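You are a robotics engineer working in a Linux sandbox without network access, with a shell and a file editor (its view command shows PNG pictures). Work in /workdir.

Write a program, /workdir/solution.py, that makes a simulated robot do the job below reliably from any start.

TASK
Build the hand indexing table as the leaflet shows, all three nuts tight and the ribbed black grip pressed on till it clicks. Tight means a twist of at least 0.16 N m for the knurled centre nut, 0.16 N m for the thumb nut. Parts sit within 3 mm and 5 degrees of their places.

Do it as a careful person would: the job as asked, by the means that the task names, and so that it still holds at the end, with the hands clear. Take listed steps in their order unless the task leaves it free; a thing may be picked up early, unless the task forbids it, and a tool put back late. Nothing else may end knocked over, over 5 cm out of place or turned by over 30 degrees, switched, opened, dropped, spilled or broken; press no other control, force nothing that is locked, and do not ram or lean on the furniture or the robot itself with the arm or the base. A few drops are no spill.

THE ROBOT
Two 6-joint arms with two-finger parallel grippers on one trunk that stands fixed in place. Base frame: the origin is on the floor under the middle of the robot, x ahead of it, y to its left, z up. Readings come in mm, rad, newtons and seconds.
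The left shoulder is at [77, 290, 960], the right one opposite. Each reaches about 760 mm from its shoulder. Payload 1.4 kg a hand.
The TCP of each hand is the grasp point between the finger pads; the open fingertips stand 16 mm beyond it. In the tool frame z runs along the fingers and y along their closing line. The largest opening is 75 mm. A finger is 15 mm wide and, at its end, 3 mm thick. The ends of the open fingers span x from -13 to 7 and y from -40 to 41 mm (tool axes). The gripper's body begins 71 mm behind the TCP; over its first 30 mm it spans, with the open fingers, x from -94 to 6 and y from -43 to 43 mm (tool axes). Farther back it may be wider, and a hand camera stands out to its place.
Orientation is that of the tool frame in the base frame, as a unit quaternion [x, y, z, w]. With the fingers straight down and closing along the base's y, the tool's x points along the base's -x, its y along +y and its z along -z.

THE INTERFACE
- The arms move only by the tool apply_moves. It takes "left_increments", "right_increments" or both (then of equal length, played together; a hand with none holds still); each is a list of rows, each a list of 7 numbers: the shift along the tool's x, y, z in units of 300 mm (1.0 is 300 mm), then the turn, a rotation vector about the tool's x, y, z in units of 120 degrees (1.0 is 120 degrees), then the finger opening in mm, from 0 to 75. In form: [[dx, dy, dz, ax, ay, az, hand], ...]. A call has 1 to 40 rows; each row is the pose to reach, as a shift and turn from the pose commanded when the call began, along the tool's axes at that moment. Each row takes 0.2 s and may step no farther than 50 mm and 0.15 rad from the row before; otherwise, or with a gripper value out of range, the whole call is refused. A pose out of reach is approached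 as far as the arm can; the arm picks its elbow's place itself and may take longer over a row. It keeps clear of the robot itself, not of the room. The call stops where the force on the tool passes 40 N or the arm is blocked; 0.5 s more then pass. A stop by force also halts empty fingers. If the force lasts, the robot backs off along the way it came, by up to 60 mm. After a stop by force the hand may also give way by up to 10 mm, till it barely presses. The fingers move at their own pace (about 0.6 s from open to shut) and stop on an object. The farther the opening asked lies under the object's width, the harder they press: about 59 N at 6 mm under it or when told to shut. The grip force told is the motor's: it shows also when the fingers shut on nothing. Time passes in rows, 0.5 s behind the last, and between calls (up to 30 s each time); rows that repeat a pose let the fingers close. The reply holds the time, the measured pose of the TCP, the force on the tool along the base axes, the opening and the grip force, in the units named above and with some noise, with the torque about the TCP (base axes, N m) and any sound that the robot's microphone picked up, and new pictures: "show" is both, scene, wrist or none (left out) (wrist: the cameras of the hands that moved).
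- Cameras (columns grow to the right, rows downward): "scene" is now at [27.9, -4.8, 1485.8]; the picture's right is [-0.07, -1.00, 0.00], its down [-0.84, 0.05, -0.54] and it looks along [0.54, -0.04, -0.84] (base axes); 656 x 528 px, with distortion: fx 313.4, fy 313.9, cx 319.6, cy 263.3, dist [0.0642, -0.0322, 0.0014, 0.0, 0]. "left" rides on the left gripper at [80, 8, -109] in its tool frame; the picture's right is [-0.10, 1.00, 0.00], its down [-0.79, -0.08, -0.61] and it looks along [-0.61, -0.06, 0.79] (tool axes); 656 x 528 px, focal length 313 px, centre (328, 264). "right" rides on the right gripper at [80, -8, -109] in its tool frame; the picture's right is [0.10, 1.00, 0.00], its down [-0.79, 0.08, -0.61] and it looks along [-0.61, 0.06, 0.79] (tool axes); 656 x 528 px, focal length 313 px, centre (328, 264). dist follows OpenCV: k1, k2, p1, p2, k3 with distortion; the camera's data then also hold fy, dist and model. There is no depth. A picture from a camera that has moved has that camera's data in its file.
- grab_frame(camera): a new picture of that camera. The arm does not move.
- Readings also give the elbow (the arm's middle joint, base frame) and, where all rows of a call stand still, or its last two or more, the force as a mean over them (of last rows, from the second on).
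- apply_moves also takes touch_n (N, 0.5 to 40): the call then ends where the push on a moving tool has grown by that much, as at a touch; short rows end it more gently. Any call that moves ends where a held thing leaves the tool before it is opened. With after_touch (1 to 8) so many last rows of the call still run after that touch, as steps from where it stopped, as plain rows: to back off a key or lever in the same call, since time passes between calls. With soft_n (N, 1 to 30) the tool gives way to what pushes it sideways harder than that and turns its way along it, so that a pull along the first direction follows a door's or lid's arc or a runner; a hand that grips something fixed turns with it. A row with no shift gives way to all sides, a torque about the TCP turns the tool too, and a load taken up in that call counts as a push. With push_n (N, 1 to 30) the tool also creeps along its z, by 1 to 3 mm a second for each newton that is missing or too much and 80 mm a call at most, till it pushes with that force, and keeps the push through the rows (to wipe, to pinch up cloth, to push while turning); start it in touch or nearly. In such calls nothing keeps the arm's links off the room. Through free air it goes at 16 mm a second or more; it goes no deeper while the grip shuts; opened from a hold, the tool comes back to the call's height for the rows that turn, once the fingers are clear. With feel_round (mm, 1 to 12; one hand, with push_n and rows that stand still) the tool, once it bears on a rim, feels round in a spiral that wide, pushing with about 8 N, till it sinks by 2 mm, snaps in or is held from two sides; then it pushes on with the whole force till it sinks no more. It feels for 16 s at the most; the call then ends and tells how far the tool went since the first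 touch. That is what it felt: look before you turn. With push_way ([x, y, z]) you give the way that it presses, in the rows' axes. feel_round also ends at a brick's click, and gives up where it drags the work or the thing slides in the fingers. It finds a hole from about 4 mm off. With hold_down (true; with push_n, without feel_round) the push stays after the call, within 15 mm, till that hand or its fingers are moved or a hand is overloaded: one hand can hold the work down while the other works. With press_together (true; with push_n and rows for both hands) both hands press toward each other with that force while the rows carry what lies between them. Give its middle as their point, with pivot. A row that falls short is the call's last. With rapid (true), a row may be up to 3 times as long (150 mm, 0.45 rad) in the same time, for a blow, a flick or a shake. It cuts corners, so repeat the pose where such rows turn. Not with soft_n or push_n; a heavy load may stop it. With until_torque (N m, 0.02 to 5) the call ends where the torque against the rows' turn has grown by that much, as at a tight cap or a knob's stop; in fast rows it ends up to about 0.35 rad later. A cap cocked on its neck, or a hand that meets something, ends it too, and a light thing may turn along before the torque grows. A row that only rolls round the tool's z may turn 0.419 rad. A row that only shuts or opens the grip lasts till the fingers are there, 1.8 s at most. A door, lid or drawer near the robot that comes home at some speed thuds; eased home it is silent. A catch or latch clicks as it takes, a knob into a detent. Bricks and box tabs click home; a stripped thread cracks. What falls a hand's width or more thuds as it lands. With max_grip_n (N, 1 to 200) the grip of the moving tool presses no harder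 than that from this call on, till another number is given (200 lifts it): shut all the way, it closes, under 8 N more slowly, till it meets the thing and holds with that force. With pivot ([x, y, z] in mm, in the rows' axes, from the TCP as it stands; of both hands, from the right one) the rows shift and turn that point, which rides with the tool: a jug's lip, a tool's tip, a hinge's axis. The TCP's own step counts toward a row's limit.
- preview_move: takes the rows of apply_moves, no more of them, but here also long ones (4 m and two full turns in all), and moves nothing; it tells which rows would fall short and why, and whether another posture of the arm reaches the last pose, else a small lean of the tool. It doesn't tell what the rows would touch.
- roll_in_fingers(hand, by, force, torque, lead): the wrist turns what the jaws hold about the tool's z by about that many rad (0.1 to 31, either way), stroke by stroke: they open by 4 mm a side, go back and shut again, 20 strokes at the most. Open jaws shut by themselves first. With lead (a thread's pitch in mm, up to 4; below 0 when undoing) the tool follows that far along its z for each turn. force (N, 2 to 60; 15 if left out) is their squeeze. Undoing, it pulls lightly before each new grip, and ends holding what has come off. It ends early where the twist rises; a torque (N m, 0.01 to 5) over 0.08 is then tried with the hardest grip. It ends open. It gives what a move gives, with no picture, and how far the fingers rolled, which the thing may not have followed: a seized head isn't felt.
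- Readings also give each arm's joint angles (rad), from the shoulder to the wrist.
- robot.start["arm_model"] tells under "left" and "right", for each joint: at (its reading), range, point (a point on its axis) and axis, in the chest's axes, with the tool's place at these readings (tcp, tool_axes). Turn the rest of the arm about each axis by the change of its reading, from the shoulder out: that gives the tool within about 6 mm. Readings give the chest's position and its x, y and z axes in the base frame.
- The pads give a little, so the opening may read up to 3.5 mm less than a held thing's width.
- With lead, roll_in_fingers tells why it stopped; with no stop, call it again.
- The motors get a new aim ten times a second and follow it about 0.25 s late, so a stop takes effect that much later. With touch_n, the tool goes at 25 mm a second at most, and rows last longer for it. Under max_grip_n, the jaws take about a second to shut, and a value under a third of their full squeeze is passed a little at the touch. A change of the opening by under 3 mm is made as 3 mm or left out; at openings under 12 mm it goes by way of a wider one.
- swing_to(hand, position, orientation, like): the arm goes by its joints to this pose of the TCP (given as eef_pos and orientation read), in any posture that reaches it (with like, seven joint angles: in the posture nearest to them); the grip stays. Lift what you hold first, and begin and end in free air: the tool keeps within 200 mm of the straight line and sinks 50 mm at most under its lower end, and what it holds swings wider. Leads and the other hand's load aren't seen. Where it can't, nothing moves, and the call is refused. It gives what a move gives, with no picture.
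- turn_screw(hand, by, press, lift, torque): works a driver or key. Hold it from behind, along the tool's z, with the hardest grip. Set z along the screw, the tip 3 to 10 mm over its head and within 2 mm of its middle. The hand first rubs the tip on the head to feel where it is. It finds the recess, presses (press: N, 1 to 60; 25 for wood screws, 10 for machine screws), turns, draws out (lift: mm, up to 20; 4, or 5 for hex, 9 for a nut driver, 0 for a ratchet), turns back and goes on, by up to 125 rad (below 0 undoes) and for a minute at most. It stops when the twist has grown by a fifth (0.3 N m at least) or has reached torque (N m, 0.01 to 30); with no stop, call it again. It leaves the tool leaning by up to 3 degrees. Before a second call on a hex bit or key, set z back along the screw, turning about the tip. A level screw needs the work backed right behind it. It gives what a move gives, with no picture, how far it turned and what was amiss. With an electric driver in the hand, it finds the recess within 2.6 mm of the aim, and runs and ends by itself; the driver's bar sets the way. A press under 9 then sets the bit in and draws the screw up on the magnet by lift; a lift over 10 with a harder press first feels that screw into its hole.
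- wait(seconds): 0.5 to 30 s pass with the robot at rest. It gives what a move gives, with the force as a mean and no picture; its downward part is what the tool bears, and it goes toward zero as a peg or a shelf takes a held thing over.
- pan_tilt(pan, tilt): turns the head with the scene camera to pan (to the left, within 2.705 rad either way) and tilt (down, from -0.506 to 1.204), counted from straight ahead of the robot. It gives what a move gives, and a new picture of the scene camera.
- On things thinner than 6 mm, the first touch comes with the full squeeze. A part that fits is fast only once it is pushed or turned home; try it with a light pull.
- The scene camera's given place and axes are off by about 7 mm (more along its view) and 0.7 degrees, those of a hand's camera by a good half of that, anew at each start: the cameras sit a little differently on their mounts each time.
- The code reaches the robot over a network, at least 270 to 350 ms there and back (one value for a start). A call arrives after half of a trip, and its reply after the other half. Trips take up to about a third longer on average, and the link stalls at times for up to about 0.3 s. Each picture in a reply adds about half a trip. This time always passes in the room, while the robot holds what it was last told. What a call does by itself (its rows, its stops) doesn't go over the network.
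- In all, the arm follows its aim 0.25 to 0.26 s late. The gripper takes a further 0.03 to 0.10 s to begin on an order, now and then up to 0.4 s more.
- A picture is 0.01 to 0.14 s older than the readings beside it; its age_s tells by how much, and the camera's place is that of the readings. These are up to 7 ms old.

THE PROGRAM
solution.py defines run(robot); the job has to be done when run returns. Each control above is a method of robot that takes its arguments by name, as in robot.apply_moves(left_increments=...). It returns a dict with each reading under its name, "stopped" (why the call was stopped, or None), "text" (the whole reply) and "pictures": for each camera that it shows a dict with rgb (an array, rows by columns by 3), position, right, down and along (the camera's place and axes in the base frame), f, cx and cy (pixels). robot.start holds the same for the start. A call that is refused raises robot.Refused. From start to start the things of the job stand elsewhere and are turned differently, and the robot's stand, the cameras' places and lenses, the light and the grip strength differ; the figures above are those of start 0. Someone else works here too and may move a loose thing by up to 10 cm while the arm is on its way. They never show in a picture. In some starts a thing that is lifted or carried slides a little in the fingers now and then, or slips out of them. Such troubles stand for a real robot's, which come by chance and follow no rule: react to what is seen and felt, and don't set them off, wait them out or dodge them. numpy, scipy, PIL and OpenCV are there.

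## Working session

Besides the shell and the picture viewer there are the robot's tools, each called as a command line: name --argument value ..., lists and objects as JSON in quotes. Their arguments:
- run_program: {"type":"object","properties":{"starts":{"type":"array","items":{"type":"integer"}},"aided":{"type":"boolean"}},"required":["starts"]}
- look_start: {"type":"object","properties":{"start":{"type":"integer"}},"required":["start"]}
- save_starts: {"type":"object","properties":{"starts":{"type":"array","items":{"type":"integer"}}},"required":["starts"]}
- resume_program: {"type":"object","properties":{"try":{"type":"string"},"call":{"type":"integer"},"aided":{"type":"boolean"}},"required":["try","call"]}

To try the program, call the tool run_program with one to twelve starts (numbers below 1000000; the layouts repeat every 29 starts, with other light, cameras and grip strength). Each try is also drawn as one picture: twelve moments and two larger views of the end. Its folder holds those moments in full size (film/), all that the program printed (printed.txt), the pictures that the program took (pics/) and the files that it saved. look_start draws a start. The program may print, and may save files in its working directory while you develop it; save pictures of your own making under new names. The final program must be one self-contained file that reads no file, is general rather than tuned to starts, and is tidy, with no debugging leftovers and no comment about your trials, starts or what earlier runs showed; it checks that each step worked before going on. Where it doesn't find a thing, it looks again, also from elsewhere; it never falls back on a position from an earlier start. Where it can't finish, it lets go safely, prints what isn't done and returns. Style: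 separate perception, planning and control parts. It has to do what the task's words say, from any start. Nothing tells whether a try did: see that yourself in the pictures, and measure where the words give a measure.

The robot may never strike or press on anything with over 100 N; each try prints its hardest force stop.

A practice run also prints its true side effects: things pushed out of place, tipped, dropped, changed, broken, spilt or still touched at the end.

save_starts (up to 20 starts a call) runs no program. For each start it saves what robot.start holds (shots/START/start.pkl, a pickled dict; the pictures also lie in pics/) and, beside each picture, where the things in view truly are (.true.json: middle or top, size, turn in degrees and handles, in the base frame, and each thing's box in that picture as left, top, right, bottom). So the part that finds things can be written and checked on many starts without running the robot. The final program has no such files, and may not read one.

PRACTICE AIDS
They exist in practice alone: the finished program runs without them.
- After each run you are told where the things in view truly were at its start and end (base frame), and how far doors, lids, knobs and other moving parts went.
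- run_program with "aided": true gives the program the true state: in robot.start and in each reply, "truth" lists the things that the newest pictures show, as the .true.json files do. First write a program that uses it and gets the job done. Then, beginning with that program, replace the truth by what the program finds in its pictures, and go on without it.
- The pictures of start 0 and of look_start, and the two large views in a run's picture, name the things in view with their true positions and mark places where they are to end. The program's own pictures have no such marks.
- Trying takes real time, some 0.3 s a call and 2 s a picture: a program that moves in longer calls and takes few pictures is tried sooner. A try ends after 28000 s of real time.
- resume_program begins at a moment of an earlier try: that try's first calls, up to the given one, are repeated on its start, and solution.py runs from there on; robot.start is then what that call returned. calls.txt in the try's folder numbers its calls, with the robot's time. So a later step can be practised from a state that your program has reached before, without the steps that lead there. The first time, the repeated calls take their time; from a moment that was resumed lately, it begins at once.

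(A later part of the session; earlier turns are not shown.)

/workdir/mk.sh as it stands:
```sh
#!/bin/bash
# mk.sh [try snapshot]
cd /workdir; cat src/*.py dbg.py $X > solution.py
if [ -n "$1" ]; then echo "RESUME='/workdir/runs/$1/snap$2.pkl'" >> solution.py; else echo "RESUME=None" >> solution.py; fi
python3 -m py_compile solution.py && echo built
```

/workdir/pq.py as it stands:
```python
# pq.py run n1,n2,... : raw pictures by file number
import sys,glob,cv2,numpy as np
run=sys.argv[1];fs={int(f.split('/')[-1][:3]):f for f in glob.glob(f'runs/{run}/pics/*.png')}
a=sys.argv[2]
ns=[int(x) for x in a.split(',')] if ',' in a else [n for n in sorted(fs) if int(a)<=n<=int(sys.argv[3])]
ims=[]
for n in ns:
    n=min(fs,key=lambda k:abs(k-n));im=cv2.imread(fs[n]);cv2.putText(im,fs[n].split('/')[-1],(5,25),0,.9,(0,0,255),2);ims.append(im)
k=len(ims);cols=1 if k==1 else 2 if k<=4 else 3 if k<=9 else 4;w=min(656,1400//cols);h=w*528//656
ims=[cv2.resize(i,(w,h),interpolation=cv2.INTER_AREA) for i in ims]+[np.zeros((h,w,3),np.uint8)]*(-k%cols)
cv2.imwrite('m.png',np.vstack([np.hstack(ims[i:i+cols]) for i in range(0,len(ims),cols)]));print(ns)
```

View /workdir/m.png

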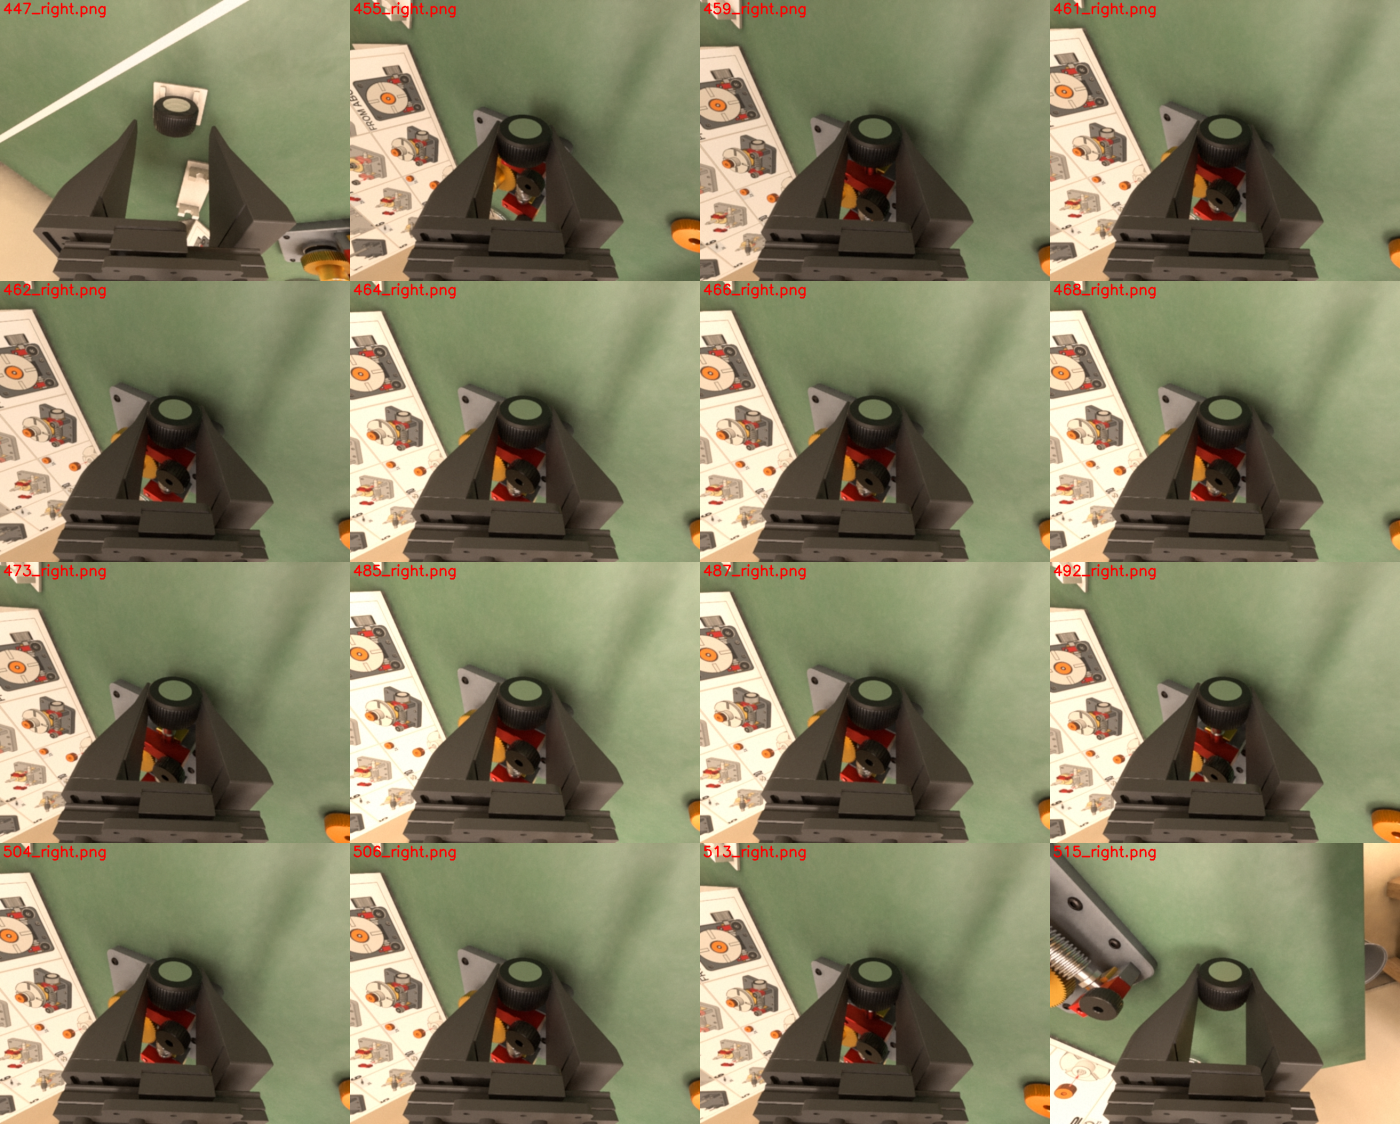

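```bash
cd /workdir && python3 pq.py 040_start144 528,532,534,541,545,549,552,557,559,562,568,570 && cp m.png m1.png; ls runs/040_start140/pics | grep png | tr '\n' ' ' | cut -c1-1700; echo; awk '$2>150 && $2<700' runs/040_start140/calls.txt | awk '{printf "%s:%s:%s ", $1,$2,substr($4,1,1)}'
```

```text
[528, 532, 534, 541, 545, 549, 552, 557, 559, 562, 568, 570]
000_left.png 000_right.png 000_scene.png 004_scene.png 007_left.png 009_left.png 012_left.png 014_left.png 017_left.png 022_right.png 024_right.png 027_right.png 029_right.png 032_right.png 036_right.png 039_right.png 041_right.png 044_right.png 048_left.png 051_left.png 053_left.png 056_left.png 058_left.png 061_scene.png 064_right.png 066_right.png 070_left.png 073_left.png 075_left.png 080_left.png 083_left.png 085_left.png 087_left.png 090_left.png 094_left.png 096_left.png 099_left.png 101_left.png 103_left.png 105_left.png 109_left.png 115_left.png 119_left.png 122_left.png 124_left.png 129_left.png 132_left.png 134_left.png 136_left.png 139_left.png 146_left.png 150_left.png 154_right.png 156_right.png 161_right.png 164_right.png 166_right.png 169_right.png 173_right.png 177_left.png 179_left.png 185_left.png 188_left.png 193_left.png 196_right.png 199_right.png 203_right.png 205_right.png 209_right.png 211_right.png 218_right.png 220_right.png 223_right.png 225_right.png 228_right.png 234_right.png 236_right.png 238_right.png 240_right.png 242_right.png 245_right.png 247_right.png 249_right.png 251_right.png 254_right.png 256_right.png 258_right.png 261_right.png 263_right.png 265_right.png 267_right.png 269_right.png 271_right.png 273_right.png 275_right.png 277_right.png 280_right.png 284_right.png 287_left.png 289_left.png 296_left.png 298_left.png 300_left.png 302_left.png 306_left.png 309_right.png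 312_right.png 318_right.png 320_right.png 322_right.png 325_right.png 329_right.png 333_left.png 335_left.png 341_left.png 343_left.png 345_left.png 347_left.png 351_left.png 355_left.png 357_left.png 359_left.png 364_left.png 366_left.png 369_left.png 371_left.png

49:150.3:a 50:150.7:g 51:158.0:a 52:163.5:a 53:163.9:g 54:196.9:a 55:197.4:g 56:203.4:a 57:203.8:g 58:206.4:a 59:208.1:a 60:210.1:a 61:210.5:g 62:220.0:a 63:220.3:g 64:225.0:a 65:225.4:g 66:227.8:a 67:228.1:g 68:232.6:a 69:233.0:g 70:235.7:a 71:237.8:a 72:240.0:a 73:240.4:g 74:242.8:a 75:243.3:g 76:245.8:a 77:246.2:g 78:252.9:a 79:253.3:g 80:255.8:a 81:256.2:g 82:258.7:a 83:259.1:g 84:265.8:a 85:267.9:a 86:268.2:g 87:274.9:a 88:277.0:a 89:279.1:a 90:280.9:a 91:281.3:g 92:283.1:a 93:284.8:a 94:287.6:a 95:288.1:g 96:296.2:a 97:296.7:g 98:302.4:a 99:302.8:g 100:305.5:a 101:306.6:a 102:308.3:a 103:310.3:a 104:310.6:g 105:317.3:a 106:317.7:g 107:322.3:a 108:322.6:g 109:327.0:a 110:327.4:g 111:330.1:a 112:332.3:a 113:332.6:g 114:335.1:a 115:337.3:a 116:339.5:a 117:341.6:a 118:343.8:a 119:344.2:g 120:347.1:a 121:348.8:a 122:351.7:a 123:352.0:g 124:359.6:a 125:364.1:a 126:364.4:g 127:369.7:a 128:370.1:g 129:372.8:a 130:373.8:a 131:375.6:a 132:377.6:a 133:378.0:g 134:382.2:a 135:382.6:g 136:387.0:a 137:387.4:g 138:390.0:a 139:391.7:a 140:392.1:g 141:394.0:a 142:395.7:a 143:398.8:a 144:399.3:g 145:407.6:a 146:412.2:a 147:412.6:g 148:419.2:a 149:419.7:g 150:422.4:a 151:423.6:a 152:424.7:a 153:426.4:a 154:428.4:a 155:428.8:g 156:433.4:a 157:433.9:g 158:436.7:a 159:438.0:a 160:439.7:a 161:442.8:a 162:443.2:g 163:450.0:a 164:454.5:a 165:454.9:g 166:461.1:a 167:461.5:g 168:464.4:a 169:466.1:a 170:468.1:a 171:468.5:g 172:479.1:a 173:479.4:g 174:483.9:a 175:485.6:a 176:486.1:g 177:491.4:a 178:491.8:g 179:494.9:a 180:496.3:a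 181:498.0:a 182:501.1:a 183:503.9:a 184:505.6:a 185:505.9:g 186:510.8:a 187:511.2:g 188:518.0:a 189:518.4:g 190:543.2:a 191:543.6:g 192:550.3:a 193:550.7:g 194:553.9:a 195:555.0:a 196:556.1:a 197:557.8:a 198:559.8:a 199:560.3:g 200:566.6:a 201:567.0:g 202:571.7:a 203:572.1:g 204:574.8:a 205:575.3:g 206:577.7:a 207:578.1:g 208:580.7:a 209:581.2:g 210:587.9:a 211:588.2:g 212:590.8:a 213:591.2:g 214:593.6:a 215:594.0:g 216:600.6:a 217:602.6:a 218:603.1:g 219:605.5:a 220:605.9:g 221:608.4:a 222:608.8:g 223:615.5:a 224:615.9:g 225:618.3:a 226:618.7:g 227:621.2:a 228:621.6:g 229:628.2:a 230:628.5:g 231:631.0:a 232:631.4:g 233:633.9:a 234:634.2:g 235:640.9:a 236:641.3:g 237:643.8:a 238:644.2:g 239:646.6:a 240:647.1:g 241:653.7:a 242:654.2:g 243:656.0:a 244:657.7:a 245:660.6:a 246:661.0:g 247:669.4:a 248:676.2:a 249:676.6:g 250:682.2:a 251:682.6:g 252:685.4:a 253:686.5:a 254:687.5:a 255:689.2:a 256:691.4:a 257:691.8:g 258:696.4:a 259:696.8:g 
```

View /workdir/m1.png

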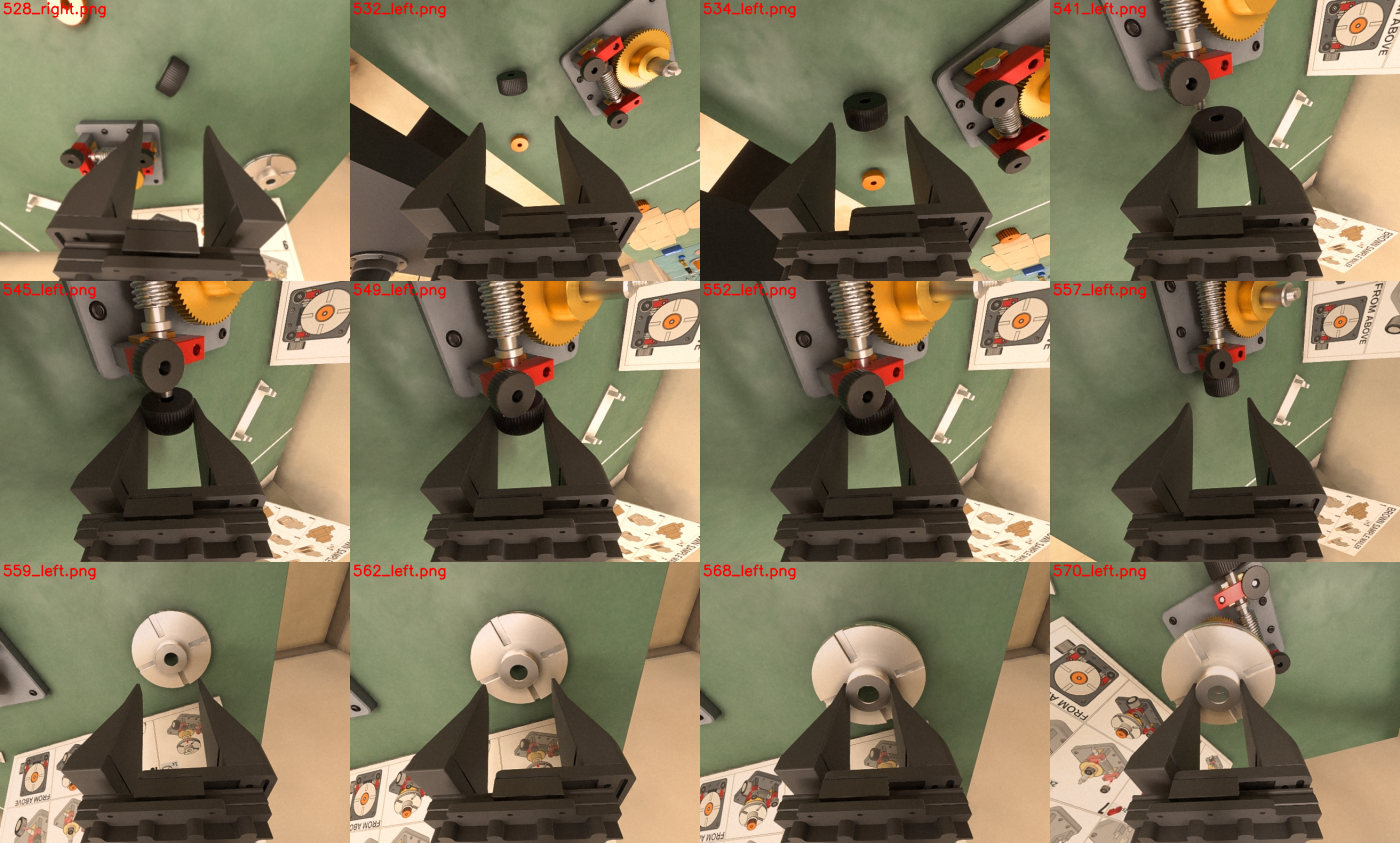

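View /workdir/runs/040_start140/film.png

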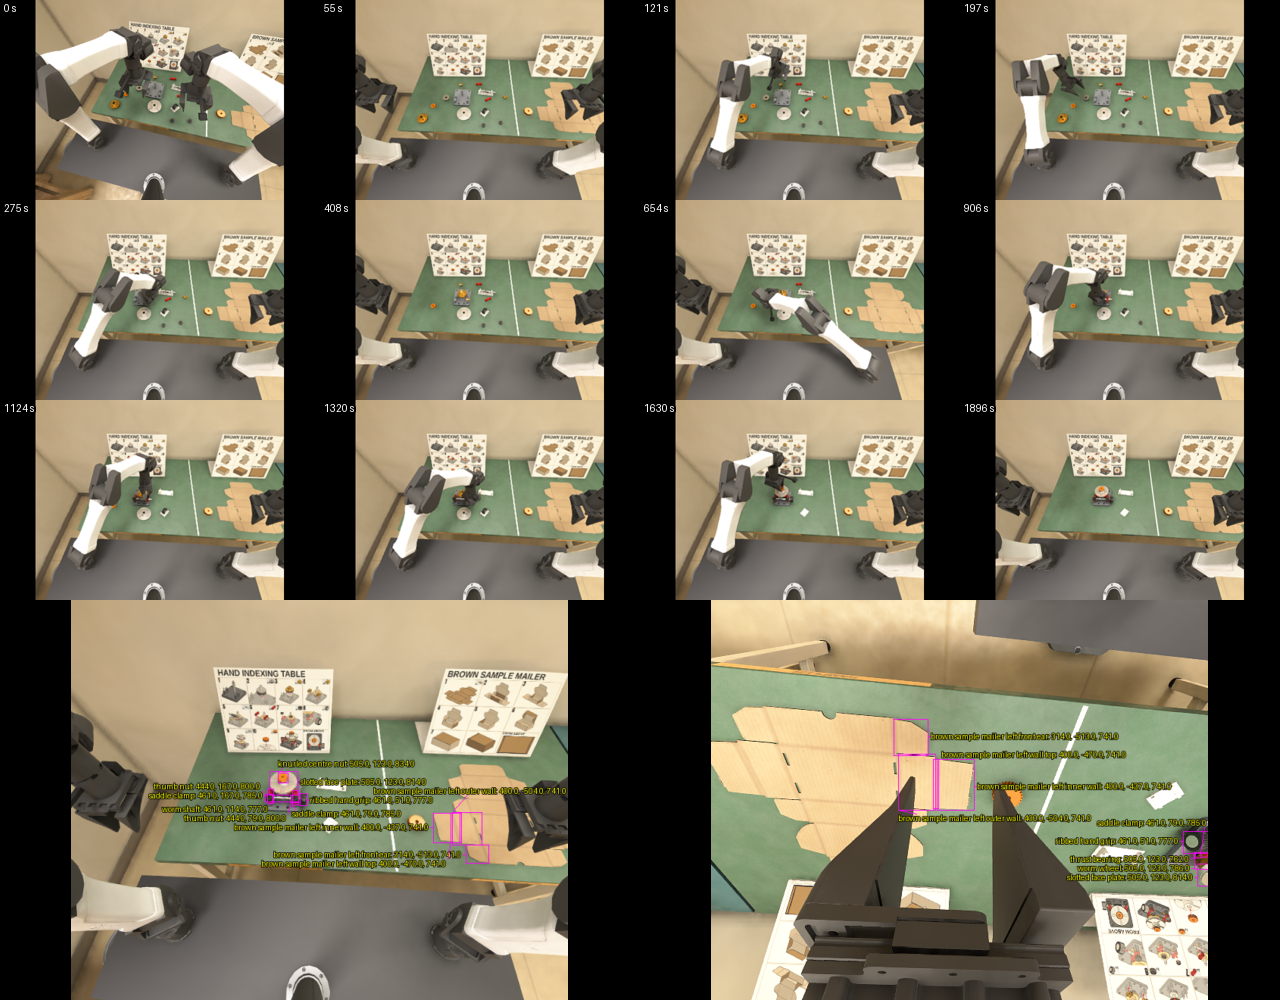

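```bash
cd /workdir && ./mk.sh
```

```text
built
```

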